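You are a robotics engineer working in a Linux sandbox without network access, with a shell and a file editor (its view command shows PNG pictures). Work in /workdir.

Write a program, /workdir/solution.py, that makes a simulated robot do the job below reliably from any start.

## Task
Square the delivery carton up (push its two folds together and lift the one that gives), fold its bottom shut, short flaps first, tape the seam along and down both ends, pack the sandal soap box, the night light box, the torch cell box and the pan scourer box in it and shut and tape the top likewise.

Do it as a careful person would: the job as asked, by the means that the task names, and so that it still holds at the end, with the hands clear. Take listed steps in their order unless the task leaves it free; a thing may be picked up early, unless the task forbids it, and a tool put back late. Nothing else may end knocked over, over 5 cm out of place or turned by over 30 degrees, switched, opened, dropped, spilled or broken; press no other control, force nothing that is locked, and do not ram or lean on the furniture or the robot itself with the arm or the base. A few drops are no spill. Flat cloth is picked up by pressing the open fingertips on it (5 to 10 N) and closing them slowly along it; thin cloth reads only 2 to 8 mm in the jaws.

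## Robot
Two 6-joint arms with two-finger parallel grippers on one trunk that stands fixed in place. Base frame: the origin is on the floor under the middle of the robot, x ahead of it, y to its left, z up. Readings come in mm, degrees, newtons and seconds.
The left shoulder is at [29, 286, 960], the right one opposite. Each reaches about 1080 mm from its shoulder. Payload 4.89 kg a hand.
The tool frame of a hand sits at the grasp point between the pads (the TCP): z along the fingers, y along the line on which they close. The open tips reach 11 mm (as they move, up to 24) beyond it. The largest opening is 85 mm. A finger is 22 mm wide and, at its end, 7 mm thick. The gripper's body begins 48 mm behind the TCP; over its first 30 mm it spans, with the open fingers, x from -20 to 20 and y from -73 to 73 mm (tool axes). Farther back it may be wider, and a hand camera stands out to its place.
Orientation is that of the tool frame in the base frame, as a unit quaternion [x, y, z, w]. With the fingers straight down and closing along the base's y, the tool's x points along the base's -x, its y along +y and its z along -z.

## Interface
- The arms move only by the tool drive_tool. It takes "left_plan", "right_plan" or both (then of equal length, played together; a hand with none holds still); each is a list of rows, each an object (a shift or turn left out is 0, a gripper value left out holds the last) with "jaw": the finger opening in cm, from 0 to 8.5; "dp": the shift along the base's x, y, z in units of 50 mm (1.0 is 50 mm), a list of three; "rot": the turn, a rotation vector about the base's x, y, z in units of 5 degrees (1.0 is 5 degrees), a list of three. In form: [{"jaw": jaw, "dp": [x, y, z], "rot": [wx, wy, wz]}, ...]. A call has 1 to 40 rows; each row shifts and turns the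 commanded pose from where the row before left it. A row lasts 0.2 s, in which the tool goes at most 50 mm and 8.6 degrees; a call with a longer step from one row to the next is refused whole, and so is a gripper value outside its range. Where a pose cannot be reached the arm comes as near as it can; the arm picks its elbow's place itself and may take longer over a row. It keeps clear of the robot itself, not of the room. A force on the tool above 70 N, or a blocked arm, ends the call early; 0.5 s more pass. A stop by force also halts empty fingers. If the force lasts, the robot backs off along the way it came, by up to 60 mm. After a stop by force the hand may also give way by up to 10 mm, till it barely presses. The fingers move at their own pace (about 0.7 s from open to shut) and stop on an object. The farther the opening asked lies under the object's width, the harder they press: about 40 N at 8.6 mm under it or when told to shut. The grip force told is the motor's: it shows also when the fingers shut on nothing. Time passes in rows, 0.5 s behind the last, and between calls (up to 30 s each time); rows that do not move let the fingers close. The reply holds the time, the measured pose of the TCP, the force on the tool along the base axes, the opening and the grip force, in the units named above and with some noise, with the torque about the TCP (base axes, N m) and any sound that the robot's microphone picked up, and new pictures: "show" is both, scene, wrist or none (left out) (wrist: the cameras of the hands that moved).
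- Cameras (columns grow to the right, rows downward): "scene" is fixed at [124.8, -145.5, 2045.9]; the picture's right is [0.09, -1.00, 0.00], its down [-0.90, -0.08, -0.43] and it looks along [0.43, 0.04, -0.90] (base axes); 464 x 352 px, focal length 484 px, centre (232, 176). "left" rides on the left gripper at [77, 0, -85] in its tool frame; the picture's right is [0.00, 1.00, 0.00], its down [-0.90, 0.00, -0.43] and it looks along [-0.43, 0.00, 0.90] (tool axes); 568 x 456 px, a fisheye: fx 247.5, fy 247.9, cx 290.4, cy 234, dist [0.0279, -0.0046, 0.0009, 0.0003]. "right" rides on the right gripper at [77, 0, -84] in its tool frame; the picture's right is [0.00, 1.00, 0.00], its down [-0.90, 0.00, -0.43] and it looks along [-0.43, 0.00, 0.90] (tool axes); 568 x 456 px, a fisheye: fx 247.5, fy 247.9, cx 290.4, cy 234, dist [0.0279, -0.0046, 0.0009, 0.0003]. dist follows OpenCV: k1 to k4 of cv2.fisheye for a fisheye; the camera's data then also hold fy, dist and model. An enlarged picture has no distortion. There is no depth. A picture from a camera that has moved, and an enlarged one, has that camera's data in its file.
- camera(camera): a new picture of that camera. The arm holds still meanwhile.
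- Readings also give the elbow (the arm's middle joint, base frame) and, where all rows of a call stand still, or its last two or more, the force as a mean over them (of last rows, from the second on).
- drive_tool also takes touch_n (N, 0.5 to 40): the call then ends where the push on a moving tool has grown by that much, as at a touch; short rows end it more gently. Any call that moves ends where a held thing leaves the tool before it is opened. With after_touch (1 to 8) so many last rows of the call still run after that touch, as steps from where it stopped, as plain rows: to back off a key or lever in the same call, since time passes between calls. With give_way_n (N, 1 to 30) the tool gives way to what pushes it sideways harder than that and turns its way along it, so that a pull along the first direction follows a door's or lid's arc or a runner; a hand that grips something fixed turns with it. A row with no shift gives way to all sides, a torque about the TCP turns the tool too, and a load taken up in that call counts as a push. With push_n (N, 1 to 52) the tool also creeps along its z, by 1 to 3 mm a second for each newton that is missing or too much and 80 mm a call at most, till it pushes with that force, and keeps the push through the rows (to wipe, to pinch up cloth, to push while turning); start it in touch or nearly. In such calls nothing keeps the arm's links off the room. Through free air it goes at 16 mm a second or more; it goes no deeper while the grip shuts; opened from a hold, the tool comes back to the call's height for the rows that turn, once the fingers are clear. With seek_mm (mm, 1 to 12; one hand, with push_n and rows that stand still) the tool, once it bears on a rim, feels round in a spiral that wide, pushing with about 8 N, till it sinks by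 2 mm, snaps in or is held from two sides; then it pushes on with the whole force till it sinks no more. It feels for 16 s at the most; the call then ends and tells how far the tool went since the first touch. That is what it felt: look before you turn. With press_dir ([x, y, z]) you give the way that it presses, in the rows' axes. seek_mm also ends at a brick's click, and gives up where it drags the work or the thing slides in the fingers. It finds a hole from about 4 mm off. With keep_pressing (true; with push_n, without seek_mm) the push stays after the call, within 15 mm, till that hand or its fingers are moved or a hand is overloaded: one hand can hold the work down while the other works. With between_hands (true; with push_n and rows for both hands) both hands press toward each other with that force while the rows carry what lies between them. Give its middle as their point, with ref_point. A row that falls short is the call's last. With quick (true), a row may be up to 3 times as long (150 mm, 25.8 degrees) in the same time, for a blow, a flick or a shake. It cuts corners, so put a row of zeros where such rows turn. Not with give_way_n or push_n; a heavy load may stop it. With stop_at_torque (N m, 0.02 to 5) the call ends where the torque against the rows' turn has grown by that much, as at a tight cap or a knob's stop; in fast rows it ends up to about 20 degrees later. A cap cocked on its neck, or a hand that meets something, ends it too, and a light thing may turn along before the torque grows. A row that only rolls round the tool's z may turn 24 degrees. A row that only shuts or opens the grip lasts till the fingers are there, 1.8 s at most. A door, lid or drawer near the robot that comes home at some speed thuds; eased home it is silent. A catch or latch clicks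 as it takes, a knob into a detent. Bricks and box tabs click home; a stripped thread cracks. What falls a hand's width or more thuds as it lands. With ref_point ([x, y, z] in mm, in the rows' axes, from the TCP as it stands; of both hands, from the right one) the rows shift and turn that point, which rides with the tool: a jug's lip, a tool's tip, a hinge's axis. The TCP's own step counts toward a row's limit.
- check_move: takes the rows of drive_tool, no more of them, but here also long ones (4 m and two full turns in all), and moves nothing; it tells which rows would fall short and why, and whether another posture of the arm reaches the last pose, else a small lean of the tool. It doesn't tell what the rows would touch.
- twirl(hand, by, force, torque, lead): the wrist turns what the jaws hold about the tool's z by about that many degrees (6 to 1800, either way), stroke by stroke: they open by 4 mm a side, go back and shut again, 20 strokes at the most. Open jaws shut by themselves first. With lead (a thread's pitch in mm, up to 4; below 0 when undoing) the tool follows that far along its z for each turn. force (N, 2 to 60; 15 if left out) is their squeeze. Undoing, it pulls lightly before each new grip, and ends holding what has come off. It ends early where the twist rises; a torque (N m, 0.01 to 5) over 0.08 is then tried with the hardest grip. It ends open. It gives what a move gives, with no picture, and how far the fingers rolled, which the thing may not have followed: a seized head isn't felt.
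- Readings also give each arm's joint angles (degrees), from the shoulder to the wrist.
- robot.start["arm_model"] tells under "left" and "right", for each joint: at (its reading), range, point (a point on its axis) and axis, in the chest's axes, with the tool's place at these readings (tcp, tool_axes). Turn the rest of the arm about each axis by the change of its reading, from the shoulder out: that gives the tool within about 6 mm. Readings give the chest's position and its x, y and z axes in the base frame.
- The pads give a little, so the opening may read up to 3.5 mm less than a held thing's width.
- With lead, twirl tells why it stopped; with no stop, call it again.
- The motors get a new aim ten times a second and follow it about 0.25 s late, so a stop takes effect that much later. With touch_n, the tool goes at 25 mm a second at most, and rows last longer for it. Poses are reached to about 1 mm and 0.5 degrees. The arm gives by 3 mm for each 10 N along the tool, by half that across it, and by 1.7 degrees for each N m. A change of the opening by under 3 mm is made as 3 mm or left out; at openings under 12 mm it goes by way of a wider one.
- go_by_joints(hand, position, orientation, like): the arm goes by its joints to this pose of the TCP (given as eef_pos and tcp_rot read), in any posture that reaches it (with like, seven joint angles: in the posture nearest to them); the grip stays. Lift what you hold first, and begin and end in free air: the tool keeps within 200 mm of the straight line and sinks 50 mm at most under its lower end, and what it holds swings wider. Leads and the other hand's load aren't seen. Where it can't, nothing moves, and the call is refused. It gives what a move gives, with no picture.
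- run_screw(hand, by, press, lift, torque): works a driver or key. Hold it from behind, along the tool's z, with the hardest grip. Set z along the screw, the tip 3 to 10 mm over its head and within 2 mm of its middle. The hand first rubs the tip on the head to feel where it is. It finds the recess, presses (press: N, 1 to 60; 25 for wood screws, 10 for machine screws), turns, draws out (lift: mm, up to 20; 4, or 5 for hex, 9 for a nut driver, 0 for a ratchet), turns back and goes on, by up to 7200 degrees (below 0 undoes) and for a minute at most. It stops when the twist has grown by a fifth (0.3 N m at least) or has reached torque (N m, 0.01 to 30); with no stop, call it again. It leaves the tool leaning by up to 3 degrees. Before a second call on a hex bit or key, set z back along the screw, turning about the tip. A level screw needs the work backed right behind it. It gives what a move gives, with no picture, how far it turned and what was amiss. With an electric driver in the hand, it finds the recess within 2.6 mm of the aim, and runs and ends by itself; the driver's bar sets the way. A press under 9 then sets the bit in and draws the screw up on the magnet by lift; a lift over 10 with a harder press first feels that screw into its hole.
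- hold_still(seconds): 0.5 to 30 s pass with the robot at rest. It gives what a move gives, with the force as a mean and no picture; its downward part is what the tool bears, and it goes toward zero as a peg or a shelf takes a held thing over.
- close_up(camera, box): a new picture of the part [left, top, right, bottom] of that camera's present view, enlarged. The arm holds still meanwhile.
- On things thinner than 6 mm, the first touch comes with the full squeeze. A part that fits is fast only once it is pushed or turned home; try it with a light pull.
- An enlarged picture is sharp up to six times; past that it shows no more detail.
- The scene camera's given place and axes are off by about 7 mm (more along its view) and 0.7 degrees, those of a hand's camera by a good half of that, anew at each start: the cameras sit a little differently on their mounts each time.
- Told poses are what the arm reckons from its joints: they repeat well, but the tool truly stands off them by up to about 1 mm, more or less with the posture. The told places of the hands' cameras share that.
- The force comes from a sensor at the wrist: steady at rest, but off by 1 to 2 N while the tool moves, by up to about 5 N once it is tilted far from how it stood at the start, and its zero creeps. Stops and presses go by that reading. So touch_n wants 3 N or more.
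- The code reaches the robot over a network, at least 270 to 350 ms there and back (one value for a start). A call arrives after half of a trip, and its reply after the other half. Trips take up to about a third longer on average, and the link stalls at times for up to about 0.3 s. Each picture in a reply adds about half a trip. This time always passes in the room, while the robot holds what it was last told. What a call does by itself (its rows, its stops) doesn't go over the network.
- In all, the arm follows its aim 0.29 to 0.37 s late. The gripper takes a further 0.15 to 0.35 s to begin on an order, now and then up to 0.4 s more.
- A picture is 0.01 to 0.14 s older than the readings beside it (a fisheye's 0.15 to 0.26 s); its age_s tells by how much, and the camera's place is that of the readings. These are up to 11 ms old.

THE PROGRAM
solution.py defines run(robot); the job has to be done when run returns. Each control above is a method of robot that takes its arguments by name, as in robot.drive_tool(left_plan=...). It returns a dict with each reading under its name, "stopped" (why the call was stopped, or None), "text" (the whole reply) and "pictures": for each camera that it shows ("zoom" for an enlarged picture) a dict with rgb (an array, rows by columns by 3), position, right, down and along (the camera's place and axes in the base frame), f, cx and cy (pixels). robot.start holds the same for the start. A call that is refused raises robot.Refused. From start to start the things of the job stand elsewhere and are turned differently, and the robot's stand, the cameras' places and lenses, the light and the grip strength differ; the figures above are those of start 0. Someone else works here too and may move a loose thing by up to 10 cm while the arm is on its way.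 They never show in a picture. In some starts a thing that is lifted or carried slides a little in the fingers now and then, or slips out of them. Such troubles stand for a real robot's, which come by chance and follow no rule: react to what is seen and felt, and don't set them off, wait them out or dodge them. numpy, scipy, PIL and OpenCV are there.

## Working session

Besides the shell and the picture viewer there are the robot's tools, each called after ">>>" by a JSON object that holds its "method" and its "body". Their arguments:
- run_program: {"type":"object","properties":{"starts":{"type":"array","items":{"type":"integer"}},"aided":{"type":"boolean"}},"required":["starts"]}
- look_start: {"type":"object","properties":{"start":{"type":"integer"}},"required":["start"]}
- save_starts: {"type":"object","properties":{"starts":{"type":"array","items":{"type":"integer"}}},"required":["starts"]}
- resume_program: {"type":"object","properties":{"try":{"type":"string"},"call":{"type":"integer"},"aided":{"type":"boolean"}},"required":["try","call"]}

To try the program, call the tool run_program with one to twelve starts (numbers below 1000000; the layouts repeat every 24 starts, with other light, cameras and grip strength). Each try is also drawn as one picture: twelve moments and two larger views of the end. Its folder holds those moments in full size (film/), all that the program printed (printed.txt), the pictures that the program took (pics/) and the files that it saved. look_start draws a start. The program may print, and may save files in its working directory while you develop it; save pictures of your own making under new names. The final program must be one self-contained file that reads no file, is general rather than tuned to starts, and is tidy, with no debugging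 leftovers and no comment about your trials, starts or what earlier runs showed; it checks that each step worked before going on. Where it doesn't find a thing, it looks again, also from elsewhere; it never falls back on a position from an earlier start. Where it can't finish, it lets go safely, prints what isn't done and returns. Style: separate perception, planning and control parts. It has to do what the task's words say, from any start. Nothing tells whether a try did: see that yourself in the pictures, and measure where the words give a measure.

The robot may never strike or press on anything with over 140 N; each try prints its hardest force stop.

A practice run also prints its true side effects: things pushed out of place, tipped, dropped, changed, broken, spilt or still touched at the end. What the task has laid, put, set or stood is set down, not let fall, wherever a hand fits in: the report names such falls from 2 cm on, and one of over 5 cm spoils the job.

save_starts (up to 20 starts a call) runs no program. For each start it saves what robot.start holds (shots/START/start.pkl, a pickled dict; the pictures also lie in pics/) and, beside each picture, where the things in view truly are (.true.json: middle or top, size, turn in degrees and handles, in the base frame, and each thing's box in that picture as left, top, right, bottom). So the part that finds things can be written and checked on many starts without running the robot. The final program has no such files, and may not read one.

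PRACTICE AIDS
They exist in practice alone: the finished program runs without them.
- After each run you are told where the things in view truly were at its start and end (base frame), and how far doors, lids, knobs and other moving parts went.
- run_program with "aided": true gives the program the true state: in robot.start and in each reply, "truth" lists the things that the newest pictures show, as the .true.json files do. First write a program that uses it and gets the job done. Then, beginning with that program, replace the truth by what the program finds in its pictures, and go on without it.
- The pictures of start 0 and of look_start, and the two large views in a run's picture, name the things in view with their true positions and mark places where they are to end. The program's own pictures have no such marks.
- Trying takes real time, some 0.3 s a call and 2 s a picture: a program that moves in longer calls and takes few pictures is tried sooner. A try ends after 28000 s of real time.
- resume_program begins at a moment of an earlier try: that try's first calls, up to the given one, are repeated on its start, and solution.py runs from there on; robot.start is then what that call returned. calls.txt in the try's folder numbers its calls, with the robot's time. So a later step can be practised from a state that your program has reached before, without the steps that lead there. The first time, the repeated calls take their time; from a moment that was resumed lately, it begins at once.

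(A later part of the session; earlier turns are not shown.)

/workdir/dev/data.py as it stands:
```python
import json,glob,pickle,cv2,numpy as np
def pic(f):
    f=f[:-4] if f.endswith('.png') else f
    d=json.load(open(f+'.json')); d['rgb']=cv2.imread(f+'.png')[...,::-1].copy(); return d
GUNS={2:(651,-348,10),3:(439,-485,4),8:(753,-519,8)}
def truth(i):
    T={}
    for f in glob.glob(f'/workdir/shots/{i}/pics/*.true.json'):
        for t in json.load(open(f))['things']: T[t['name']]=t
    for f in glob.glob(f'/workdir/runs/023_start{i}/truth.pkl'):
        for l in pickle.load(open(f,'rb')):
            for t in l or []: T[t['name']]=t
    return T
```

```bash
cd /workdir && cat src/40_vision*
```

```text
# ======================================================================================
# Perception: cameras, colours, and the fit of a shape's outline to pictures
# ======================================================================================
def ramp(value, low, high):
    return np.clip((value - low) / (high - low), 0, 1).astype(np.float32)


def lookup(image, pixels):
    """The image's values at pixels [..., 2], 0 outside of it."""
    flat = np.clip(pixels.reshape(-1, 2), -9, 9999).astype(np.float32)
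    padded = np.vstack([flat, np.zeros((-len(flat) % 1024, 2), np.float32)]).reshape(-1, 1024, 2)
    return cv2.remap(image, padded, None, cv2.INTER_LINEAR).ravel()[:len(flat)].reshape(pixels.shape[:-1])


class Camera:
    """What is learnt about one camera: its mount's error and the table's hue in its pictures."""

    def __init__(self):
        self.mount = np.zeros(6)
        self.table_hue = np.zeros(2)


class View:
    """One picture with its geometry and its maps of how much each pixel looks like a material."""

    def __init__(self, picture, camera):
        self.data, self.camera = picture, camera
        self.told = pose_of(picture["position"], np.array(picture["right"]), picture["along"])
        rgb = cv2.GaussianBlur(np.asarray(picture["rgb"], np.float32), (0, 0), 0.6)
        self.hue = -np.diff(np.log(rgb + 6), axis=-1)
        self.light = rgb.mean(-1) / np.percentile(rgb.mean(-1), 92)
        self.clipped = rgb.max(-1) > 250
        self.maps = {}

    def pose(self, mount=None):
        mount = self.camera.mount if mount is None else mount
        return self.told @ shift(mount[:3]) @ turn(mount[3:])

    def project(self, points, mount=None):
        pose, data = self.pose(mount), self.data
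        pose = pose.astype(points.dtype)
        x, y, z = np.moveaxis((points - pose[:3, 3]) @ pose[:3, :3], -1, 0)
        if data.get("model") == "fisheye":
            off_axis = np.hypot(x, y) + 1e-9
            angle = np.arctan2(off_axis, z)
            (k1, k2, k3, k4), square = map(float, data["dist"]), angle ** 2
            scale = angle * (1 + square * (k1 + square * (k2 + square * (k3 + square * k4)))) / off_axis
        else:
            scale = 1 / np.maximum(z, 1e-3)
        return np.stack([data["cx"] + data["f"] * x * scale, data["cy"] + data.get("fy", data["f"]) * y * scale], -1)

    def likeness(self, material):
        if material not in self.maps:
            self.maps[material] = self._classify(material)
        return self.maps[material]

    def _classify(self, material):
        red, yellow = np.moveaxis(self.hue - self.camera.table_hue, -1, 0)
        warm, light = red + yellow, self.light
        if isinstance(material, Goods):
            distance = np.hypot(red - material.hue[0], yellow - material.hue[1])
            own = ramp(distance, 0.42, 0.25)
            if material is TORCH_CELLS:
                own = ramp(distance, 0.25, 0.12) * ramp(light, 0.55, 0.4)
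            if material is SOAP:
                own = np.maximum(own, ramp(red - yellow, 0.06, 0.16) * ramp(warm, 0, 0.12) * ramp(red, 0.7, 0.55))
            own = own * ramp(light, 0.04, 0.08)
            close_by = ramp(cv2.GaussianBlur(own, (0, 0), 4), 0.03, 0.1)
            stripe = ramp(light, 0.45, 0.6) * (1 - self.likeness("tray")) * (1 - self.likeness("table"))
            return np.maximum(own, close_by * stripe * (1 - self.likeness("card") * (material is not TORCH_CELLS)))
        rules = {
            "seen": lambda: np.maximum(ramp(light, 0.25, 0.36), ramp(np.hypot(red + 0.03, yellow + 0.11), 0.14, 0.24)),
            "above fingers": lambda: np.maximum(self.likeness("seen"), ramp(light, 0.03, 0.06) * self._upper_half()),
            "card": lambda: ramp(warm, 0.05, 0.25) * ramp(abs(red - 0.4 * warm), 0.25, 0.15),
            "red": lambda: ramp(red - 0.3 * yellow, 0.25, 0.65) * ramp(yellow, -0.35, -0.25),
            "roll": lambda: np.maximum(ramp(warm, 0.3, 0.6) * ramp(yellow, -0.35, -0.25), self.likeness("red")),
            "tray": lambda: ramp(warm, -0.3, -0.55) * ramp(yellow, -0.05, -0.2),
            "table": lambda: (np.maximum(ramp(abs(warm - 0.01), 0.11, 0.06), self.clipped * ramp(warm, -0.13, -0.09))
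                              * ramp(abs(red), 0.12, 0.08) * ramp(light, 0.3, 0.45)),
            "paper": lambda: np.maximum(ramp(warm, -0.04, -0.1), self.clipped) * ramp(light, 0.45, 0.6),
            "print": lambda: ramp(warm, -0.06, 0.06),
        }
        return rules[material]().astype(np.float32)

    def known(self, material):
        """Where a pixel tells something: the robot's dark parts hide all but dark goods."""
        if material == "table":
            return self.likeness("seen") * np.where(self.clipped, np.float32(0.2), np.float32(1))
        return self.likeness("above fingers" if material is TORCH_CELLS else "seen")

    def _upper_half(self):
        rows = np.arange(len(self.light))[:, None]
        return (rows < self.data["cy"] + 15) | (self.data.get("model") != "fisheye")


def learn_table_hue(views):
    """The table is the largest bright, faintly warm surface in a camera's first pictures."""
    for camera in {view.camera for view in views}:
        hues = np.vstack([v.hue[(v.light > 0.6) & ~v.clipped] for v in views if v.camera is camera])
        warm = hues.sum(1)
        centres = np.arange(0.06, 0.3, 0.01)
        best = centres[np.argmax([(abs(warm - c) < 0.025).sum() for c in centres])]
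        camera.table_hue = np.median(hues[abs(warm - best) < 0.03], axis=0)


def outline(view, solids, spacing):
    """Samples on the solids' common outline: weights of the corners, and directions along and out."""
    corners = np.vstack(solids)
    eye = view.pose()[:3, 3]
    gaze = pose_of(eye, X + 0.3 * Y, corners.mean(0) - eye)

    def flatten(points):
        local = (points - eye) @ gaze[:3, :3]
        return 300 * local[..., :2] / np.maximum(local[..., 2:], 5)

    weights, tangents, outwards, hulls, first = [], [], [], [], 0
    for solid in solids:
        hull = first + cv2.convexHull(flatten(solid).astype(np.float32), returnPoints=False).ravel()
        hulls.append(flatten(corners[hull]))
        for a, b in zip(hull, np.roll(hull, -1)):
            count = max(1, int(np.linalg.norm(corners[b] - corners[a]) / spacing))
            t = (np.arange(count) + 0.5) / count
            block = np.zeros((count, len(corners)))
            block[:, a], block[:, b] = 1 - t, t
            out = unit(np.cross(corners[b] - corners[a], corners[a] - eye))
            weights.append(block)
            tangents += [unit(corners[b] - corners[a])] * count
            outwards += [out * np.sign(out @ (corners[a] - solid.mean(0)))] * count
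        first += len(solid)
    weights, tangents, outwards = np.vstack(weights), np.array(tangents), np.array(outwards)
    beside = flatten(weights @ corners + 0.8 * outwards)
    free = np.ones(len(weights), bool)
    for hull in hulls:
        edges, offsets = np.roll(hull, -1, 0) - hull, beside[:, None] - hull
        side = edges[:, 0] * offsets[..., 1] - edges[:, 1] * offsets[..., 0]
        free &= (side > 0).any(1) & (side < 0).any(1)
    return weights[free], tangents[free], outwards[free]


def silhouette(parts, rim):
    """Marks for `search`: the material lies just inside of each part's outline and not just outside."""
    def marks(view, pose):
        found = []
        for material, solids in parts:
            solids = [apply(pose, solid) for solid in solids]
            corners = np.vstack(solids)
            weights, _, out = outline(view, solids, np.ptp(corners, axis=0).max() / 12)
            found += [(weights @ corners - 0.8 * rim * out, material, 1), (weights @ corners + rim * out, material, -1)]
            if len(parts) == 1:
                found.append(((weights @ corners + corners.mean(0)) / 2, material, 0.5))
        return found
    return marks


def leaflet_marks(_, pose):
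    """The leaflet has two rows of four brown drawings on white paper, and table before it."""
    columns = np.array([-146, -48, 51, 149])
    drawings = leaflet_face(np.r_[columns - 18, columns + 18], (0.2, 0.28, 0.62, 0.72))
    paper = np.vstack([leaflet_face(np.arange(-195, 196, 30), (0.06, 0.4)), leaflet_face((-202, 202), (0.2, 0.3, 0.6, 0.7))])
    before = grid(np.arange(-195, 196, 30), [-112], [0])
    return [(apply(pose, drawings), "print", 1), (apply(pose, paper), "paper", 1), (apply(pose, before), "paper", -0.5)]


def search(views, marks, height, centre, reach, yaws, step):
    """The place, within `reach` of `centre`, at which the marks fall best on their materials."""
    steps = np.arange(-reach, reach + 1, step)
    offsets = grid(steps, steps, [0])
    scores = np.zeros((len(yaws), len(offsets)))
    for (k, yaw), view in itertools.product(enumerate(yaws), views):
        for points, material, weight in marks(view, planar([*centre, yaw], height)):
            pixels = view.project((points + offsets[:, None]).astype(np.float32))
            votes = (lookup(view.likeness(material), pixels) - 0.5) * lookup(view.known(material), pixels)
            scores[k] += weight * votes.mean(1) / len(views)
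    k, best = np.unravel_index(scores.argmax(), scores.shape)
    return np.array([*(offsets[best, :2] + centre), yaws[k]]), scores.max()


def find_edges(view, material, points, tangents, outwards, reach):
    """For outline samples: the material's nearest edge pixel, its weighted normal, whether found, whether in sight."""
    pixels = view.project(points)
    normals = unit(view.project(points + tangents) - pixels)[:, ::-1] * [1, -1]
    per_mm = dot(view.project(points + outwards) - pixels, normals)
    normals, per_mm = normals * np.sign(per_mm)[:, None], abs(per_mm)
    limit = np.clip(reach * per_mm, 2, 20)
    steps = np.arange(-limit.max() - 3, limit.max() + 3.1, 0.5)
    line = pixels[:, None] + steps[:, None] * normals[:, None]
    along = normals[:, None, ::-1] * [1, -1]
    profile = sum(lookup(view.likeness(material), line + k * along) for k in (-1, 0, 1)) / 3
    drop = cv2.filter2D(profile, -1, np.array([[1, 1, 1, 1, 0, -1, -1, -1, -1]]) / 4, borderType=cv2.BORDER_REPLICATE)
    known = cv2.erode(lookup(view.known(material), line), np.ones((1, 13)))
    merit = drop * (known > 0.3) * (abs(steps) <= limit[:, None]) * (1 - 0.3 * (steps / limit[:, None]) ** 2)
    best = merit.argmax(1)
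    near = (abs(steps - steps[best, None]) <= 1) * np.maximum(drop, 1e-6) ** 2
    offset = (near * steps).sum(1) / near.sum(1)
    visible = known[:, np.argmin(abs(steps))] > 0.3
    return pixels + offset[:, None] * normals, normals / np.hypot(1, per_mm)[:, None], merit.max(1) > 0.3, visible


Fit = namedtuple("Fit", "values share spread")


def fit(views, parts, start, sigma, reaches=(12, 8, 5, 3, 3), calibrate=False):
    """Refine a shape's values so that its outline lies on the edges in the views.

    `parts` is a list of (material, function from the values to solids); `sigma` says how far the
    values may stray from `start`. With `calibrate` the cameras' mounts are fitted too. Returns the
    values, the share of the visible outline that was met, and the values' remaining spread.
    """
    cameras = list(dict.fromkeys(view.camera for view in views)) if calibrate else []
    count = len(start)
    prior = np.r_[start, np.zeros(6 * len(cameras))]
    sigma = np.r_[sigma, [3, 3, 4, 0.4, 0.4, 0.4] * len(cameras)]
    values = np.concatenate([start] + [camera.mount for camera in cameras]).astype(float)
    for reach in reaches:
        marks, visible = [], 0
        for (k, (material, shape)), view in itertools.product(enumerate(parts), views):
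            solids = shape(values[:count])
            weights, tangents, outwards = outline(view, solids, 7)
            edge, normal, found, seen = find_edges(view, material, weights @ np.vstack(solids), tangents, outwards, reach)
            marks.append((k, view, weights[found], edge[found], normal[found]))
            visible += (seen | found).sum()

        def residuals(trial):
            corners = [np.vstack(shape(trial[:count])) for _, shape in parts]
            mounts = dict(zip(cameras, trial[count:].reshape(-1, 6)))
            return np.concatenate([dot(view.project(weights @ corners[k], mounts.get(view.camera)) - edge, normal)
                                   for k, view, weights, edge, normal in marks])

        miss = residuals(values)
        slope = np.column_stack([(residuals(values + step) - miss) / 0.05 for step in 0.05 * np.eye(len(values))])
        change = np.zeros(len(values))
        for _ in range(4):
            trust = 0.25 / (1 + ((miss + slope @ change) / (0.4 + 0.15 * reach)) ** 2)
            information = slope.T @ (trust[:, None] * slope) + np.diag(1 / sigma ** 2)
            change = np.linalg.solve(information, (prior - values) / sigma ** 2 - slope.T @ (trust * miss))
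        values = values + change
        for camera, mount in zip(cameras, values[count:].reshape(-1, 6)):
            camera.mount = mount
    met = (abs(miss + slope @ change) < 1.5).sum()
    return Fit(values[:count], met / max(visible, 20), np.sqrt(np.diag(np.linalg.inv(information)))[:count])


def placed(shape, height):
    """A function from (x, y, yaw, further values of the shape) to its solids in the base frame."""
    def solids(values):
        pose = planar(values[:3], height)
        return [apply(pose, solid) for solid in (shape(*values[3:]) if callable(shape) else shape)]
    return solids


# The table as a map of cells, seen from above.
CELL = 8.0
MAP = np.stack(np.meshgrid(np.arange(150, 1300, CELL), np.arange(-1000, 800, CELL), 0, indexing="ij"), -1)[:, :, 0]


def plan_views(views, material, height):
    """For each view, the material's map on a level plane, and where that view tells something."""
    pixels = [view.project(MAP + height * Z) for view in views]
    return (np.array([lookup(view.likeness(material), p) for view, p in zip(views, pixels)]),
            np.array([lookup(view.known(material), p) for view, p in zip(views, pixels)]))


def plan_view(views, material, height):
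    like, known = plan_views(views, material, height)
    return (like * known).sum(0) / (known.sum(0) + 0.5)


def densest(chart, size):
    """The middle of the patch of this size that holds the most of a map."""
    blurred = cv2.GaussianBlur(chart.astype(np.float32), (0, 0), size / 3 / CELL)
    return MAP[np.unravel_index(blurred.argmax(), blurred.shape)][:2]


def table_height_by_sight(views):
    """The height at which the views agree best on where card lies."""
    def agreement(height):
        like, known = plan_views(views, "card", height)
        both = (like * known).sum(0) ** 2 - ((like * known) ** 2).sum(0)
        return both.sum() / ((like * known * (known.sum(0) - known)).sum() + 1)
    return max(np.arange(600.0, 900, 10), key=agreement) - 10


def table_place(views, height):
    """The place, with x away from the robot, at which the table's top covers the most of its colour."""
    like, known = plan_views(views, "table", height)
    chart = (((like - 0.4) * known).sum(0) / (known.sum(0) + 0.5)).astype(np.float32)
    steps = np.arange(-1000, 1000, CELL)
    cells, found = np.stack(np.meshgrid(steps, steps, 0, indexing="ij"), -1)[:, :, 0], []
    for yaw in range(-60, 61):
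        points = apply(planar([*MAP.mean((0, 1))[:2], yaw], 0), cells)
        turned = lookup(chart, (points - MAP[0, 0])[..., 1::-1] / CELL)
        covered = cv2.blur(turned, tuple(int(half / CELL) * 2 + 1 for half in TABLE_HALF[::-1]), borderType=cv2.BORDER_CONSTANT)
        found.append((covered.max(), *points[np.unravel_index(covered.argmax(), covered.shape)][:2], yaw))
    score, *place = max(found)
    if score < 0:
        raise Failed("the table is not in sight")
    return np.array(place)
```

```bash
cd /workdir && cat src/45_scene* && cat dev/mk.sh dev/build.sh dev/tail.py dev/dryall.sh && cat dev/dry.py
```

```text
# ======================================================================================
# Perception: the things on the table
# ======================================================================================
GOOD_SHARE, POOR_SHARE = 0.75, 0.4  # of a thing's outline that is met in the pictures
UNMOVED = 8.0  # a thing that seems to have moved less has not moved


class Thing:
    """What is believed of a thing: its place, its form (such as flap angles) and its looks."""

    def __init__(self, name, parts=(), size=50, bulk=None, period=180):
        self.name, self.size, self.bulk, self.period = name, size, bulk, period
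        self.place, self.views = None, []
        self.become(parts)

    def become(self, parts, form=(), play=(), others=()):
        """`parts` pairs materials with shapes (solids, or functions of the form).

        `play` is the form's spread; `others` are forms that the thing may have taken instead.
        """
        self.parts, self.form, self.play, self.others = parts, np.array(form, float), np.array(play, float), list(others)
        self.views = []

    def looks(self, form=None):
        form = self.form if form is None else form
        return [(material, shape(*form) if callable(shape) else shape) for material, shape in self.parts]

    def solids(self):
        return self.bulk or self.looks()[0][1]


class Scene:
    """The table and the things on it."""

    def __init__(self):
        self.height = None
        self.carton = Thing("carton", [("card", tube_shape(FLAT))], 200)
        self.gun = Thing("tape gun", [("red", GUN_RED), ("roll", GUN_ROLL + GUN_RED)], 200, GUN_BULK, 360)
        self.tray = Thing("tray", [("tray", TRAY)], 200)
        self.leaflet = Thing("leaflet", bulk=LEAFLET)
        self.table = Thing("table", bulk=WALL_AND_SHELF)
        self.boxes = [Thing(goods.name, [(goods, goods_shape(goods, TRAY_FLOOR))]) for goods in GOODS]

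    def things(self):
        things = (self.carton, self.gun, self.tray, self.leaflet, self.table, *self.boxes)
        return [thing for thing in things if thing.place is not None]

    def pose(self, thing):
        return planar(thing.place, self.height)

    def room_on_table(self, points):
        pose = self.pose(self.table)
        return (TABLE_HALF - abs((points - pose[:3, 3]) @ pose[:3, :2])).min(-1)

    def _fit(self, thing, views, place, form, calibrate=False):
        parts = [(material, placed(shape, self.height)) for material, shape in thing.parts]
        return fit(views, parts, np.r_[place, form], np.r_[25, 25, 12, thing.play], calibrate=calibrate)

    def _search(self, thing, views, form, centre, reach, yaws, calibrate=False):
        """The best fit that begins from a search; each quarter of the yaws gets its own."""
        step = 12 if thing.parts[0][0] in ("card", "tray") else 8
        marks, results = silhouette(thing.looks(form), step), []
        for sector in np.array_split(yaws, max(1, len(yaws) // 7)):
            place, score = search(views, marks, self.height, centre, reach, sector, step)
            results.append((score, search(views, marks, self.height, place[:2], step, place[2] + np.arange(-9, 10, 3), step / 3)))
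        results.sort(key=lambda entry: -entry[1][1])
        fits = [self._fit(thing, views, place, form, calibrate) for _, (place, _) in results[:1 if calibrate else 3]]
        return max(fits, key=lambda result: result.share)

    def _locate(self, thing, views):
        """The best fit near where a thing was, and how far its rim would have moved."""
        result = self._fit(thing, views, thing.place, thing.form)
        for form in [thing.form] + thing.others:
            if result.share < GOOD_SHARE:
                elsewhere = self._search(thing, views, form, thing.place[:2], 132, thing.place[2] + np.arange(-48, 49, 12))
                result = elsewhere if elsewhere.share > result.share + 0.08 else result
        change = result.values[:3] - thing.place
        return result, np.linalg.norm(change[:2]) + thing.size / 130 * abs(change[2])

    def _adopt(self, thing, result, views):
        if result.share >= POOR_SHARE:
            thing.place, thing.form, thing.views = result.values[:3], result.values[3:], views
        return result.share >= POOR_SHARE

    def discover(self, thing, views, calibrate=False):
        """Look for a thing anywhere on the table, or a box anywhere about the tray."""
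        chart = plan_view(views, thing.parts[0][0], self.height + 15) * (self.room_on_table(MAP) > -20)
        if thing in self.boxes and self.tray.place is not None:
            chart *= np.linalg.norm(MAP[..., :2] - self.tray.place[:2], axis=-1) < 300
        yaws = np.arange(0, thing.period, 12) + (0 if thing.place is None else thing.place[2] - thing.period / 2)
        return self._adopt(thing, self._search(thing, views, thing.form, densest(chart, thing.size), 40 + thing.size / 2, yaws, calibrate), [])

    def follow(self, thing, views):
        """Find a thing near where it was. Returns how far it has moved, or None if it is not seen."""
        result, shifted = self._locate(thing, views)
        return shifted if self._adopt(thing, result, views) else None

    def confirm(self, thing, views):
        """How far close views show a thing off where it was seen last, or None if they leave that in doubt."""
        result, shifted = self._locate(thing, views)
        if shifted > UNMOVED:
            in_full_view = thing in self.boxes and result.share >= GOOD_SHARE
            return shifted if in_full_view and self._adopt(thing, result, views) else None
        if result.share < POOR_SHARE:
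            return None
        views = thing.views[:4] + views
        return shifted if self._adopt(thing, self._fit(thing, views, thing.place, thing.form), views) else None

    def survey(self, views):
        """Find the table and all things, and learn the cameras' errors from the flat carton. Returns what is missing."""
        learn_table_hue(views)
        self.height = table_height_by_sight(views)
        self.table.place = table_place(views, self.height)
        if not self.discover(self.carton, views, calibrate=True):
            return [self.carton]
        self._find_slots(views)
        result = fit(views, [("card", lambda values: placed(tube_shape(FLAT), values[3])(values[:3]))],
                     np.r_[self.carton.place, self.height], [25, 25, 12, 15], calibrate=True)
        self.carton.place, self.height = result.values[:3], result.values[3]
        self.table.place = table_place(views, self.height)
        missing = [thing for thing in (self.tray, self.gun, *self.boxes) if not self.discover(thing, views)]
        place, score = search(views, leaflet_marks, self.height, self.table.place[:2], 400, np.arange(-170, -9, 10), 16)
        if score < 0.4:
            return missing + [self.leaflet]
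        self.leaflet.place, _ = search(views, leaflet_marks, self.height, place[:2], 20, place[2] + np.arange(-8, 9, 2), 4)
        return missing

    def correct_height(self, height, views):
        """Fit the survey anew to the table's height as it was felt."""
        self.height = height
        for thing in (self.carton, self.tray, self.gun, *self.boxes):
            self._adopt(thing, self._fit(thing, views, thing.place, thing.form, calibrate=thing is self.carton), [])

    def _find_slots(self, views):
        """The flat carton's outline is the same when turned round; the slots between its upper flaps are not."""
        def darkness(place):
            slot, beside = (apply(planar(place, self.height), grid(xs, (-105, -90, -75, 75, 90, 105), [10]))
                            for xs in ((37, 40, 43), (26, 54)))
            return sum(lookup(view.light, view.project(beside)).mean() - lookup(view.light, view.project(slot)).mean()
                       for view in views)

        place = self.carton.place
        best = max((place, place + 180 * Z + 2 * FLAT_MIDDLE * heading(place[2])), key=darkness)
        self.carton.place = np.array([*best[:2], wrap(best[2])])


def gun_in_hand(views, tool, grip):
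    """The tool's pose in the gun's frame as the views show it, or None. `grip` is how it was seen last."""
    def regrip(values):
        return grip @ shift(values[:3]) @ turn(values[3:])

    def part(solids):
        return lambda values: [apply(tool @ np.linalg.inv(regrip(values)), solid) for solid in solids]

    result = fit(views, [("red", part(GUN_RED))], np.zeros(6), [6, 1, 6, 0.7, 4, 0.7], reaches=(14, 12, 8, 5, 3, 3))
    return regrip(result.values) if result.share > POOR_SHARE else None


def untaped(views, frame, rim):
    """The stretches of the seam and the end walls on which no view shows a band unlike the card beside it."""
    end, top = HALF_LENGTH + CARD / 2, rim + CARD / 2
    stretches = {"the seam": (grid(np.arange(-100, 101, 20), [0], [top]), Z),
                 "the left end": (grid([-end], [0], top - np.array([10, 22, 34])), -X),
                 "the right end": (grid([end], [0], top - np.array([10, 22, 34])), X)}
    bare = []
    for name, (points, normal) in stretches.items():
        contrasts = []
        for view in views:
            if unit(view.pose()[:3, 3] - apply(frame, points).mean(0)) @ frame[:3, :3] @ normal > 0.1:
                pixels = view.project(apply(frame, points[:, None] + Y * column([-10, 10, -42, 42])))
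                colours = np.stack([lookup(np.ascontiguousarray(layer), pixels)
                                    for layer in (*np.moveaxis(view.hue, -1, 0), 0.3 * np.log(view.light + 0.02))], -1)
                contrasts.append(np.linalg.norm(colours[:, :2] - colours[:, 2:], axis=-1))
        if contrasts and (np.max(contrasts, axis=0).min(-1) < 0.06).mean() > 0.15:
            bare.append(name)
    return bare


#!/bin/bash
# mk.sh [-r TRY STEP] [-s STOP_AFTER] [extra tails]
cd /workdir; : > tmp/cfg.py
while [ $# -gt 0 ]; do case $1 in
 -r) python3 - "$2" "$3" >> tmp/cfg.py <<'PY'
import json,sys
S=json.load(open(f'/workdir/runs/{sys.argv[1]}/state.json'))[sys.argv[2]]; S['step']=int(sys.argv[2]); print('RESUME =',repr(S)); sys.stderr.write(f"resume call {S['call']}\n")
PY
 shift 3;;
 -s) echo "STOP_AFTER = $2" >> tmp/cfg.py; shift 2;;
 *) cat $1 >> tmp/cfg.py; shift;;
esac; done
dev/build.sh dev/tail.py tmp/cfg.py
#!/bin/bash
# build.sh [tail files...]  -> solution.py
cd /workdir; cat src/[0-9]*.py "$@" > solution.py; python3 -m py_compile solution.py && wc -l solution.py


# ---------------- DEV TAIL ----------------
import json, time, traceback, pickle
np.set_printoptions(precision=1, suppress=True, linewidth=220)
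RESUME = None
STOP_AFTER = None
_print = print
_log = None
def log(*a):
    global _log
    if _log is None: _log = open('log.txt', 'w')
    _log.write(' '.join(str(x) for x in a) + '\n'); _log.flush()
def print(*a):
    log('PRINT', *a); _print(*[str(x)[:160] for x in a])
class Proxy:
    def __init__(s, r):
        s.r, s.start, s.Refused, s.n, s.t, s.truth = r, r.start, r.Refused, (RESUME or {}).get('call', 0), 0, {}
    def __getattr__(s, name):
        def call(**kw):
            st = [f.name for f in traceback.extract_stack()[:-1]]
            where = [f for f in traceback.extract_stack()[:-1] if f.name not in ('move', '_drive', 'nudge', 'glide', 'picture', 'look', '<listcomp>', 'set_jaws', 'wait', 'roll', 'press_down')][-1]
            try: rep = getattr(s.r, name)(**kw)
            except s.Refused as e:
                log('  REFUSED', name, e); raise
            s.n += 1
            for t in rep.get('truth') or []: s.truth[t['name']] = t
            if name in ('camera', 'close_up'):
                log(f'  {s.n} cam {kw["camera"]}'); return rep
            s.t = rep['time_s']
            hands = [h for h in HANDS if f'{h}_plan' in kw] or HANDS
            n = len(kw.get('left_plan') or kw.get('right_plan') or [])
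            heard = re.findall(r'heard:.*', rep['text'])
            log(f'  {s.n} t{s.t:.0f} {where.name}:{where.lineno} r{n}', *[f"{h[0].upper()}{np.array(rep[h + '_eef_pos'])} F{np.array(rep[h + '_ft_force'])} w{rep[h + '_width']:.0f}/{rep[h + '_finger_force']:.0f}" for h in hands], *heard, (rep['stopped'] or '')[:90])
            if heard or rep['stopped']: open('texts.txt', 'a').write(f'--- {s.n} {[k for k in rep if not k.startswith(HANDS)]}\n{rep["text"]}\n')
            return rep
        return call
TN = {'carton': 'delivery carton', 'tape gun': 'red tape gun', 'tray': 'picking tray', 'leaflet': 'carton leaflet'}
def _truth(name):
    t = ROBOT.truth.get(TN.get(name, name))
    if t is None: return ''
    return 'TRUE %s' % np.array([*(t['handles'][0] if name == 'tape gun' else t.get('centre', t.get('top'))), t['yaw']])
def _wrap(cls, name, after):
    old = getattr(cls, name)
    def new(self, *a, **k):
        r = old(self, *a, **k); after(self, r, *a); return r
    setattr(cls, name, new)
_wrap(Scene, '_locate', lambda s, r, th, v: log(f'    locate {th.name} {r[0].values} share {r[0].share:.2f} moved {r[1]:.1f} spread {r[0].spread}', _truth(th.name)))
_wrap(Scene, 'confirm', lambda s, r, th, v: log(f'    confirm {r} {th.place} {th.form}'))
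_wrap(Scene, 'discover', lambda s, r, th, *a: log(f'    discover {th.name} {r} {th.place}', _truth(th.name)))
_wrap(Scene, 'correct_height', lambda s, r, *a: log(f'    height {s.height:.1f}', *[f'\n      {t.name} {t.place} {_truth(t.name)}' for t in s.things()]))
_wrap(Worker, 'find_place', lambda s, r, th, *a: log(f'    place for {th.name} {r}'))
_wrap(Roller, '_drive', lambda s, r, leg, *a: log(f'      roller at {leg[0][-1]} lean {leg[2][-1, 0]:.0f} want {leg[3][-1, 0]} felt {r[0]:.1f} offset {s.offset}'))
_gih = gun_in_hand
def gun_in_hand(views, tool, grip, *a):
    g = _gih(views, tool, grip, *a)
    log('    gun in hand', None if g is None else difference(grip, g))
    t = ROBOT.truth.get('red tape gun')
    if t and g is not None: log('      handle seen', (tool @ np.linalg.inv(g) @ [0, 0, GUN_HEIGHT, 1])[:3], 'true', t['handles'][0])
    return g
def _kind(c):
    sh = c.parts[0][1]
    return 'tube' if sh is tube_shape else 'standing' if callable(sh) else 'flat' if len(sh) == 8 else 'lying'
def _state(job):
    sc = job.scene; L = lambda v: None if v is None else np.asarray(v).tolist()
    return dict(call=ROBOT.n, height=sc.height, table=L(sc.table.place), kind=_kind(sc.carton),
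                things=[[L(t.place), L(t.form), L(t.play)] for t in (sc.carton, sc.gun, sc.tray, sc.leaflet, *sc.boxes)],
                cams={k: [L(c.mount), L(c.table_hue)] for k, c in job.cameras.items()}, jaw=job.arms.jaw, aim={h: L(a) for h, a in job.arms.aim.items()},
                reserved={k: L(v) for k, v in job.reserved.items()}, home=L(job.gun_home),
                attrs={k: v for k, v in vars(job).items() if isinstance(v, (int, float, str, bool))})
def _table(t):
    if len(t) == 3: return np.array(t)
    P, half = map(np.array, t)
    if half[0] > half[1]: P, half = P @ turn(-90 * Z), half[::-1]
    return place_of(P @ shift((min(half[0], 700 - half[0]) - 350) * X))
def _restore(job, S):
    sc = job.scene; sc.height = S['height']; sc.table.place = _table(S['table']); vars(job).update(S['attrs'])
    sc.carton.parts = [('card', {'tube': tube_shape, 'standing': functools.partial(standing_shape, job.rim), 'flat': tube_shape(FLAT), 'lying': lying_shape(1)}[S['kind']])]
    for t, (p, f, pl) in zip((sc.carton, sc.gun, sc.tray, sc.leaflet, *sc.boxes), S['things']):
        t.place, t.form, t.play = None if p is None else np.array(p), np.array(f), np.array(pl)
    for k, (m, h) in S['cams'].items(): job.cameras[k].mount, job.cameras[k].table_hue = np.array(m), np.array(h)
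    job.gun_home = None if S.get('home') is None else np.array(S['home'])
    job.arms.jaw.update(S['jaw']); job.reserved = {k: np.array(v) for k, v in S['reserved'].items()}
class Done(Exception): pass
_steps = Job.steps
def _dev_steps(job):
    states, out = {}, []
    if RESUME: _restore(job, RESUME)
    def wrapped(k, name, step):
        def go():
            states.setdefault(k, _state(job)); json.dump(states, open('state.json', 'w'))
            if STOP_AFTER is not None and k > STOP_AFTER: raise Done
            log(f'== {k} {name} (call {ROBOT.n}, t {ROBOT.t:.0f})')
            step()
        return go
    return [(n, wrapped(k, n, s)) for k, (n, s) in enumerate(_steps(job))][RESUME['step'] if RESUME else 0:]
Job.steps = _dev_steps
_run = run
def run(robot):
    global ROBOT
    ROBOT = Proxy(robot)
    try: _run(ROBOT)
    except Done: log('STOPPED')
    except Exception: log(traceback.format_exc()); _print('CRASH', traceback.format_exc()[-300:])
#!/bin/bash
cd /workdir; export OMP_NUM_THREADS=1
L="${@:-$(seq 0 23)}"; echo $L | tr ' ' '\n' | xargs -P2 -I{} python3 dev/dry.py {} -q 2>&1 | sort -n
exec(open('/workdir/dev/lib.py').read())
class Mock:
    class Refused(Exception): pass
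    def __init__(s,st):
        s.start=st; s.t=0; s.n=0; s.w={h:85. for h in HANDS}; s.job=None; s.worst={}
        s.c={h:Arms(s).measured(h) for h in HANDS}
    def reply(s,stop=None):
        d={'stopped':stop,'text':'','time_s':s.t,'pictures':{}}
        for h in HANDS:
            d[h+'_eef_pos']=s.c[h][:3,3]; d[h+'_tcp_rot']=Rotation.from_matrix(s.c[h][:3,:3]).as_quat(); d[h+'_ft_force']=[0,0,0]; d[h+'_width']=max(s.w[h],22 if h=='right' and s.w[h]==0 else 0); d[h+'_finger_force']=20
        # clamp force
        gap=np.linalg.norm(s.c['left'][:3,3]-s.c['right'][:3,3])
        if s.w['left']==70 and gap<260: u=unit(s.c['right'][:3,3]-s.c['left'][:3,3]); d['right_ft_force']=17*u; d['left_ft_force']=-17*u
        return d
    def note(s,k,v):
        if v<s.worst.get(k,(1e9,))[0]: s.worst[k]=(round(float(v)),s.step)
    def drive_tool(s,left_plan=None,right_plan=None,touch_n=None,**kw):
        pl={h:v for h,v in(('left',left_plan),('right',right_plan)) if v}; s.n+=1; P={h:[] for h in HANDS}; stop=None
        assert len(set(map(len,pl.values())))==1 and max(map(len,pl.values()))<=40
        for i in range(len(next(iter(pl.values())))):
            for h,v in pl.items():
                r=v[i]; assert np.linalg.norm(r['dp'])<=1.001 and np.linalg.norm(r['rot'])<=1.72,r
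                p=s.c[h][:3,3]+np.array(r['dp'])*50; s.c[h]=turn(np.array(r['rot'])*5)@s.c[h]; s.c[h][:3,3]=p; s.w[h]=r['jaw']*10
            for h in HANDS: P[h].append(s.c[h])
            s.t+=.2
            if touch_n and s.step.startswith('find') and min(s.c[h][2,3] for h in HANDS)<758.5: stop='changed by'; break
        s.t+=.9
        B={h:arm_body(h,np.array(P[h]),s.w[h]) for h in HANDS}
        s.note('room',min(b.room.min() for b in B.values()))
        s.note('links',min(ball_gap(B['left'],B['right'],ARM).min(),ball_gap(B['right'],B['left'],ARM).min()))
        sc=s.job.scene
        if sc.table.place is not None:
            for th in (sc.leaflet,sc.tray,sc.table):
                O=Obstacles([apply(sc.pose(th),x) for x in th.solids()])
                if not s.step.startswith('pack') or th is not sc.tray: s.note(th.name,min(O.gap(b.centres,b.radii).min() for b in B.values()))
        return s.reply(stop)
    def hold_still(s,seconds): s.t+=seconds; return s.reply()
def dry(i,verbose=False):
    table,places=pickle.load(open(f'/workdir/tmp/layout{i}.pkl','rb'))
    m=Mock(pickle.load(open(f'/workdir/shots/{i}/start.pkl','rb'))); job=m.job=Job(m); sc=job.scene; m.pics=0
    def survey(v):
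        sc.height=740; sc.table.place=_table(table)
        for x,p in zip([sc.carton,sc.gun,sc.tray,sc.leaflet]+sc.boxes,places): x.place=np.array(p,float)
        return []
    def look(c): m.pics+=len(c); return list(c)
    sc.survey=survey; sc.correct_height=lambda *a:None; sc.follow=lambda *a:0; sc.confirm=lambda *a:True; job.look=look
    job.arms.press_down=lambda h,f,u: job.arms.nudge(3,**{h:-2*Z})+0
    log=[]; choose=job.choose
    def ch(thing,options):
        plan,mg=job.space(thing).best(options,sc.pose(thing),job.arms.aim)
        if mg<5 and f'{m.step[:9]}:{list(plan.phases)[2 if len(plan.phases)>2 else 1]}={mg:.0f}' not in log: log.append(f'{m.step[:9]}:{list(plan.phases)[2 if len(plan.phases)>2 else 1]}={mg:.0f}')
        return choose(thing,options)
    job.choose=ch; t0=time.time(); pl=[]
    carry=job.carry
    def cr(turns,*a):
        carry(turns,*a); pl.append(m.step[:4]+('~' if turns==0 else '')+str(sc.carton.place.round().astype(int).tolist()).replace(' ',''))
    job.carry=cr
    for name,step in job.steps():
        m.step=name; t1=time.time(); before=None if sc.carton.place is None else (sc.carton.place.copy(),sc.gun.place.copy())
        try: step()
        except Failed as e:
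            print(i,'FAILED',name,e,pl,log,flush=True)
            if verbose: raise
            return job
        if before and abs(before[0]-sc.carton.place).max()>1 and name.startswith('make'): pl.append(name[:4]+str(sc.carton.place.round().astype(int).tolist()).replace(' ',''))
        if before and abs(before[1]-sc.gun.place).max()>1 and name.startswith('make'): pl.append('GUN'+str((sc.gun.place-before[1]).round().astype(int).tolist()).replace(' ',''))
        if verbose: print(name,'%.0f %.0fs'%(m.t,time.time()-t1),flush=True)
    print(i,f'ok t{m.t:.0f} calls{m.n} pics{m.pics} cpu{time.time()-t0:.0f}',*pl,{k:(v[0],v[1][:9]) for k,v in m.worst.items() if v[0]<5},*log,flush=True)
    return job
gun_in_hand=lambda v,t,g:g
untaped=lambda *a:[]
_d=Roller._drive
Roller._drive=lambda s,leg,step:(leg[3][-1,0],_d(s,leg,step)[1])
if __name__=='__main__':
    dry(int(sys.argv[1]),len(sys.argv)==2)
```

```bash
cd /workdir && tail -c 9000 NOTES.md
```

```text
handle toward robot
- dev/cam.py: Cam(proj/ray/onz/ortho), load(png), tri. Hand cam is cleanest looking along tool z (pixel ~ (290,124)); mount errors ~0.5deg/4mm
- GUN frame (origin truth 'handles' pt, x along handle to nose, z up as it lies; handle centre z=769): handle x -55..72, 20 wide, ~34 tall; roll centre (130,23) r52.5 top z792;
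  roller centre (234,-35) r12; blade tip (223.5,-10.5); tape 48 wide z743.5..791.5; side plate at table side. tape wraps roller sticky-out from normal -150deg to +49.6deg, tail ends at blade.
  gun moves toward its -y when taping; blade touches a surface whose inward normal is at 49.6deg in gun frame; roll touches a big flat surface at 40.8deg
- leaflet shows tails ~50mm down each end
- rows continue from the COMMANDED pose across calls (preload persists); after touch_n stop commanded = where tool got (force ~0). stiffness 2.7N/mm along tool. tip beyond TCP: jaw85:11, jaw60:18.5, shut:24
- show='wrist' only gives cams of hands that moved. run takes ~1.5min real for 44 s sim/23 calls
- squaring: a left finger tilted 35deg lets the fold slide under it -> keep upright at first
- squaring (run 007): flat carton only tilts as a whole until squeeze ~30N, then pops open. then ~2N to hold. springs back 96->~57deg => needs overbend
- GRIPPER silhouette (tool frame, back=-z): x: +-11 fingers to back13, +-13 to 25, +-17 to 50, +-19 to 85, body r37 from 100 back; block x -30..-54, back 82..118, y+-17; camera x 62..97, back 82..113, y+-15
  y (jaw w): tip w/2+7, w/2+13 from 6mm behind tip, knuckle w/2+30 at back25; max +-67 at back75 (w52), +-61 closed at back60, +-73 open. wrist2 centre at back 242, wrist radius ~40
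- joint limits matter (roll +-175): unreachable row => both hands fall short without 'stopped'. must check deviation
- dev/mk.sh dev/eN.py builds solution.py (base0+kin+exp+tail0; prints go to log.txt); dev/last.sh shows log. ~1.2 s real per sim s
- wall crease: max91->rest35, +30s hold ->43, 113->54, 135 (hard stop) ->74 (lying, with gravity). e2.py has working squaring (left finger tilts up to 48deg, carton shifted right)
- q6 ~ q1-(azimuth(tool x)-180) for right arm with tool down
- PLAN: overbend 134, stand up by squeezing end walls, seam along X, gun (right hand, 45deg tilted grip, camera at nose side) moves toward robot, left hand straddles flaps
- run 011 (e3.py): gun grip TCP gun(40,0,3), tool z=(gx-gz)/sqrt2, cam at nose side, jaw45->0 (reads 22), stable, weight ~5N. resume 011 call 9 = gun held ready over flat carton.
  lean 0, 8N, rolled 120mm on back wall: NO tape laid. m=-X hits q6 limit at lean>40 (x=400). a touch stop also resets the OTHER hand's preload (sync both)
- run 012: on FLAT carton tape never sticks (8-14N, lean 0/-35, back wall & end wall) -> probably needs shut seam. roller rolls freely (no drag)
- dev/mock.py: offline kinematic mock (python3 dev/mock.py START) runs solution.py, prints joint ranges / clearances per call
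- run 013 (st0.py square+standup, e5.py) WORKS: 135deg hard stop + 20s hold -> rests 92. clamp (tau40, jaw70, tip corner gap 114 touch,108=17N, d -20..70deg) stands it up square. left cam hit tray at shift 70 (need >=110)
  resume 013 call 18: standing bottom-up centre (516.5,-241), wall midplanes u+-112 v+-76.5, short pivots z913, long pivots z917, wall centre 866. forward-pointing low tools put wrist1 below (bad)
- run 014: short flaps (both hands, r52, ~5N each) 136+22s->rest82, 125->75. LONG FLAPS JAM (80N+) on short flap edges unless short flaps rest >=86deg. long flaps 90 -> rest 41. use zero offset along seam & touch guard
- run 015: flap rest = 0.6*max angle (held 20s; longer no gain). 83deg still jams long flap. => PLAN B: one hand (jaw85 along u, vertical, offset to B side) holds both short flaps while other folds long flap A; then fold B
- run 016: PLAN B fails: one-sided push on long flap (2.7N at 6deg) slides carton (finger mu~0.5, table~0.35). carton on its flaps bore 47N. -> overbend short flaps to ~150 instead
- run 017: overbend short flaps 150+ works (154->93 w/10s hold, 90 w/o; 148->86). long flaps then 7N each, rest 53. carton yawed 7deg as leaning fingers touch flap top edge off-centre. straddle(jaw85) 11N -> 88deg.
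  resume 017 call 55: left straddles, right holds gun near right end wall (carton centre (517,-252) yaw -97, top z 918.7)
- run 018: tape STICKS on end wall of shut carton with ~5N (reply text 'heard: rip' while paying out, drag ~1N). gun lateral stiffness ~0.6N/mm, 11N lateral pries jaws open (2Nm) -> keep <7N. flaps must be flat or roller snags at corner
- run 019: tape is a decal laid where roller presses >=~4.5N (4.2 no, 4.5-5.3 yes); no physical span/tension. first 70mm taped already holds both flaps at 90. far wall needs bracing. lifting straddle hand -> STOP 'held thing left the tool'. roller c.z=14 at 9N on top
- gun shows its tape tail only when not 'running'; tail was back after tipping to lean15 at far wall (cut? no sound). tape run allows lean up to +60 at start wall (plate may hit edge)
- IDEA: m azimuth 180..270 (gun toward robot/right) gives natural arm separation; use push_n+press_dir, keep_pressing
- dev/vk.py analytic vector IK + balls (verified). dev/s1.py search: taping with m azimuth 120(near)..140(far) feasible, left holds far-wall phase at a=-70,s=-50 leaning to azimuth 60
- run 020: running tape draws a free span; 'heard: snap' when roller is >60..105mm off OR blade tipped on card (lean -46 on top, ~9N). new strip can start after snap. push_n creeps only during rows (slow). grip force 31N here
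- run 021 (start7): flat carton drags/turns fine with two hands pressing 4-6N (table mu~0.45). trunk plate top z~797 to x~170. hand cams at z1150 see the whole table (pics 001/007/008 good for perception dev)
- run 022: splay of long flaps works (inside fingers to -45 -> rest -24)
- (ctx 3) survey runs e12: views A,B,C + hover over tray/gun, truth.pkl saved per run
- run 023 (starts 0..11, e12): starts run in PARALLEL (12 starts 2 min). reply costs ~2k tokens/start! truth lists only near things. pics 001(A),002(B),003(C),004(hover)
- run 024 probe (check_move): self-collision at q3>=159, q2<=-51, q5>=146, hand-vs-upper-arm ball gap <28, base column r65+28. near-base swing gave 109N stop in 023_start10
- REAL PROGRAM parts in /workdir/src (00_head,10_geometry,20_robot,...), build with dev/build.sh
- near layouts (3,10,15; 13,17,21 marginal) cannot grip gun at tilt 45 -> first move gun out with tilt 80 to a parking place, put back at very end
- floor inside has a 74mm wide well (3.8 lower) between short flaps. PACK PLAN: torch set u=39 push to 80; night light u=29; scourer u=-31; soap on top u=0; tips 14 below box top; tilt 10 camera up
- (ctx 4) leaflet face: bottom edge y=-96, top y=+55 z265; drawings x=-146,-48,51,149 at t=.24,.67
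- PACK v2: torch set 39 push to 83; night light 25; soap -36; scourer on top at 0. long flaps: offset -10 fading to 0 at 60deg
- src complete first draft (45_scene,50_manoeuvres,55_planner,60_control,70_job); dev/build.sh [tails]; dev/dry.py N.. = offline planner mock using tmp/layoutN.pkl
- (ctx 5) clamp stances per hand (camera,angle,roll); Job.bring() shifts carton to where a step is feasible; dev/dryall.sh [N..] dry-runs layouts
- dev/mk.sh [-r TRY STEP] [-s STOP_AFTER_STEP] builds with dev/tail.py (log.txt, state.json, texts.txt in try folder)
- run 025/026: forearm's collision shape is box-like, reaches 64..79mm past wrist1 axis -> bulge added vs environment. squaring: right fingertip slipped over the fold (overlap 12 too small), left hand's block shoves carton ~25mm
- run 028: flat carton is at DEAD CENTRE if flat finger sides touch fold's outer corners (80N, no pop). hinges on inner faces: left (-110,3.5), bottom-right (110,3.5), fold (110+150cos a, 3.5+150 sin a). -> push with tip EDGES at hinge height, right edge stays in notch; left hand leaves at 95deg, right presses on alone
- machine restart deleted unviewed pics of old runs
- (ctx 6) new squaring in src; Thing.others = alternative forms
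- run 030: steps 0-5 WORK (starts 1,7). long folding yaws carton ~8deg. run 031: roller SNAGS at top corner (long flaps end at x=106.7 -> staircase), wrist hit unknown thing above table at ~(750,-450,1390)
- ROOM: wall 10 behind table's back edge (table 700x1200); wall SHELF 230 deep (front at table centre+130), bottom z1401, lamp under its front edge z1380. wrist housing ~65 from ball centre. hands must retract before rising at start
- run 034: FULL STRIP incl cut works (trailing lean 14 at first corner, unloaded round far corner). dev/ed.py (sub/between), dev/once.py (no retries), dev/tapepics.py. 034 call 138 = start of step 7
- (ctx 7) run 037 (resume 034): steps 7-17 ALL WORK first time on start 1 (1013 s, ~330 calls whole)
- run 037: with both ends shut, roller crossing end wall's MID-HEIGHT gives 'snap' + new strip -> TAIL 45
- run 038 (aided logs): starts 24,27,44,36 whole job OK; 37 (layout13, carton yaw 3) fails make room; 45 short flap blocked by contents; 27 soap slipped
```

```bash
cd /workdir && cat dev/plan.py dev/lib.py dev/ed.py && OMP_NUM_THREADS=1 python3 dev/plan.py 16 11 22 12
```

```text
# plan.py N.. : top views of layouts
exec(open('/workdir/dev/lib.py').read())
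def scene_of(i):
    table,places=pickle.load(open(f'/workdir/tmp/layout{i}.pkl','rb')); sc=Scene(); sc.height=740
    sc.table.place=_table(table)
    for x,p in zip([sc.carton,sc.gun,sc.tray,sc.leaflet]+sc.boxes,places): x.place=np.array(p,float)
    return sc
def top(sc,label='',k=.25):
    im=np.full((int(1350*k),int(1800*k),3),255,np.uint8); P=lambda p:np.c_[(800-p[:,1])*k,(1350-p[:,0])*k].astype(np.int32)
    T,h=sc.pose(sc.table),TABLE_HALF; cv2.polylines(im,[cv2.convexHull(P(apply(T,grid((-h[0],h[0]),(-h[1],h[1]),[0]))))],1,(150,150,150))
    for t in sc.things():
        for s in t.solids(): cv2.polylines(im,[cv2.convexHull(P(apply(sc.pose(t),s)))],1,(0,0,200) if t is sc.carton else (200,0,0))
    for y in(420,-420): cv2.circle(im,tuple(P(np.array([[60,y]]))[0].tolist()),8,(0,0,0))
    cv2.putText(im,str(label),(5,20),0,.6,(0,0,0)); return im
if __name__=='__main__' and sys.argv[0].endswith('plan.py'): show([top(scene_of(int(i)),i) for i in sys.argv[1:]],3)
def why(space,man,frame):
    out={}
    def note(k,v):
        if v<out.get(k,(99,))[0]: out[k]=(round(float(v)),name)
    last={}
    for name,ph in man.phases.items():
        n=max(map(len,ph.values())); B={}
        for h in man.jaws:
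            P=ph[h] if h in ph else last[h][None]; last[h]=P[-1]; P=P[np.minimum(np.arange(n),len(P)-1)]
            b=B[h]=arm_body(h,frame@P,man.jaws[h],man.loads.get(h)); r=b.radii+np.pad(LINK_BULGES,(0,len(b.radii)-len(LINK_BULGES)))
            note(h[0]+'room',b.room.min()); note(h[0]+'low',(b.centres[...,2]-r-740)[...,:FINGERS.start].min()); note(h[0]+'own',space.handled.gap(b.centres[...,ARM,:],r[ARM]).min())
            for t in space.scene.things():
                if t is not space.scene.carton: note(h[0]+':'+t.name[:7],Obstacles([apply(space.scene.pose(t),s) for s in t.solids()]).gap(b.centres,r).min()+5)
        if len(B)==2: note('arms',ball_gap(*B.values()).min()+man.slack)
    if man.swept is not None: note('swept',space.others.gap(apply(frame,man.swept))+10)
    return {k:v for k,v in out.items() if v[0]<15}
import sys,glob,time,pickle; sys.path.insert(0,'/workdir/dev')
from data import pic,truth
exec(''.join(open(f).read() for f in sorted(glob.glob('/workdir/src/[0-9]*.py'))))
np.set_printoptions(precision=1,suppress=True,linewidth=220)
def draw(view,solids,im=None,col=(0,255,255)):
    if im is None: im=cv2.resize(view.data['rgb'][...,::-1].copy(),None,fx=2,fy=2,interpolation=cv2.INTER_CUBIC)
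    w,_,_=outline(view,solids,5)
    for p in view.project(w@np.vstack(solids)): cv2.circle(im,tuple(int(x) for x in np.clip(p*2+.5,-99,9999).round()),1,col,-1)
    return im
def tplace(t): return np.array([*t['centre'][:2],t['yaw']])
def show(ims,cols=3,scale=1):
    while len(ims)%cols: ims.append(np.zeros_like(ims[0]))
    m=np.vstack([np.hstack(ims[i:i+cols]) for i in range(0,len(ims),cols)]); cv2.imwrite('/workdir/tmp/m.png',cv2.resize(m,None,fx=scale,fy=scale,interpolation=cv2.INTER_AREA))
def survey_views(i,run='023'):
    cams={h:Camera() for h in HANDS}
    V=[View(pic(f'/workdir/runs/{run}_start{i}/pics/00{k}_{h}'),cams[h]) for k in(1,2,3) for h in HANDS]
    learn_table_hue(V); return V,cams
def all_views(i):
    V,cams=survey_views(i); return V+[View(pic(f'/workdir/runs/023_start{i}/pics/001_scene'),Camera())]
TN={'carton':'delivery carton','tape gun':'red tape gun','tray':'picking tray','leaflet':'carton leaflet'}
def true_place(T,thing):
    t=T.get(TN.get(thing.name,thing.name))
    if t is None: return None
    return np.array([*t['handles'][0][:2],t['yaw']]) if thing.name=='tape gun' else tplace(t)
def err(T,thing):
    p=true_place(T,thing)
    if p is None or thing.place is None: return '-' if thing.place is not None else 'MISSING'
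    d=thing.place-p; d[2]=wrap(d[2],360 if thing.name=='carton' else thing.period); return '%.0f,%.0f,%.1f'%tuple(d)
_t=open('/workdir/dev/tail.py').read(); exec(_t[_t.index('def _table('):_t.index('class Done')])
def sub(f, a, b, n=1):
    import glob
    p=glob.glob(f'/workdir/src/{f}*')[0] if f[0].isdigit() else f; s=open(p).read()
    assert s.count(a)>=1 and (n==0 or s.count(a)==n), (f, s.count(a), a[:70])
    open(p,'w').write(s.replace(a,b))
def between(f, a, b, new):
    import glob
    p=glob.glob(f'/workdir/src/{f}*')[0] if f[0].isdigit() else f; s=open(p).read()
    assert s.count(a)==1,(f,s.count(a),a[:70]); i=s.index(a); j=len(s) if b is None else s.index(b,i+1)
    open(p,'w').write(s[:i]+new+s[j:])
```

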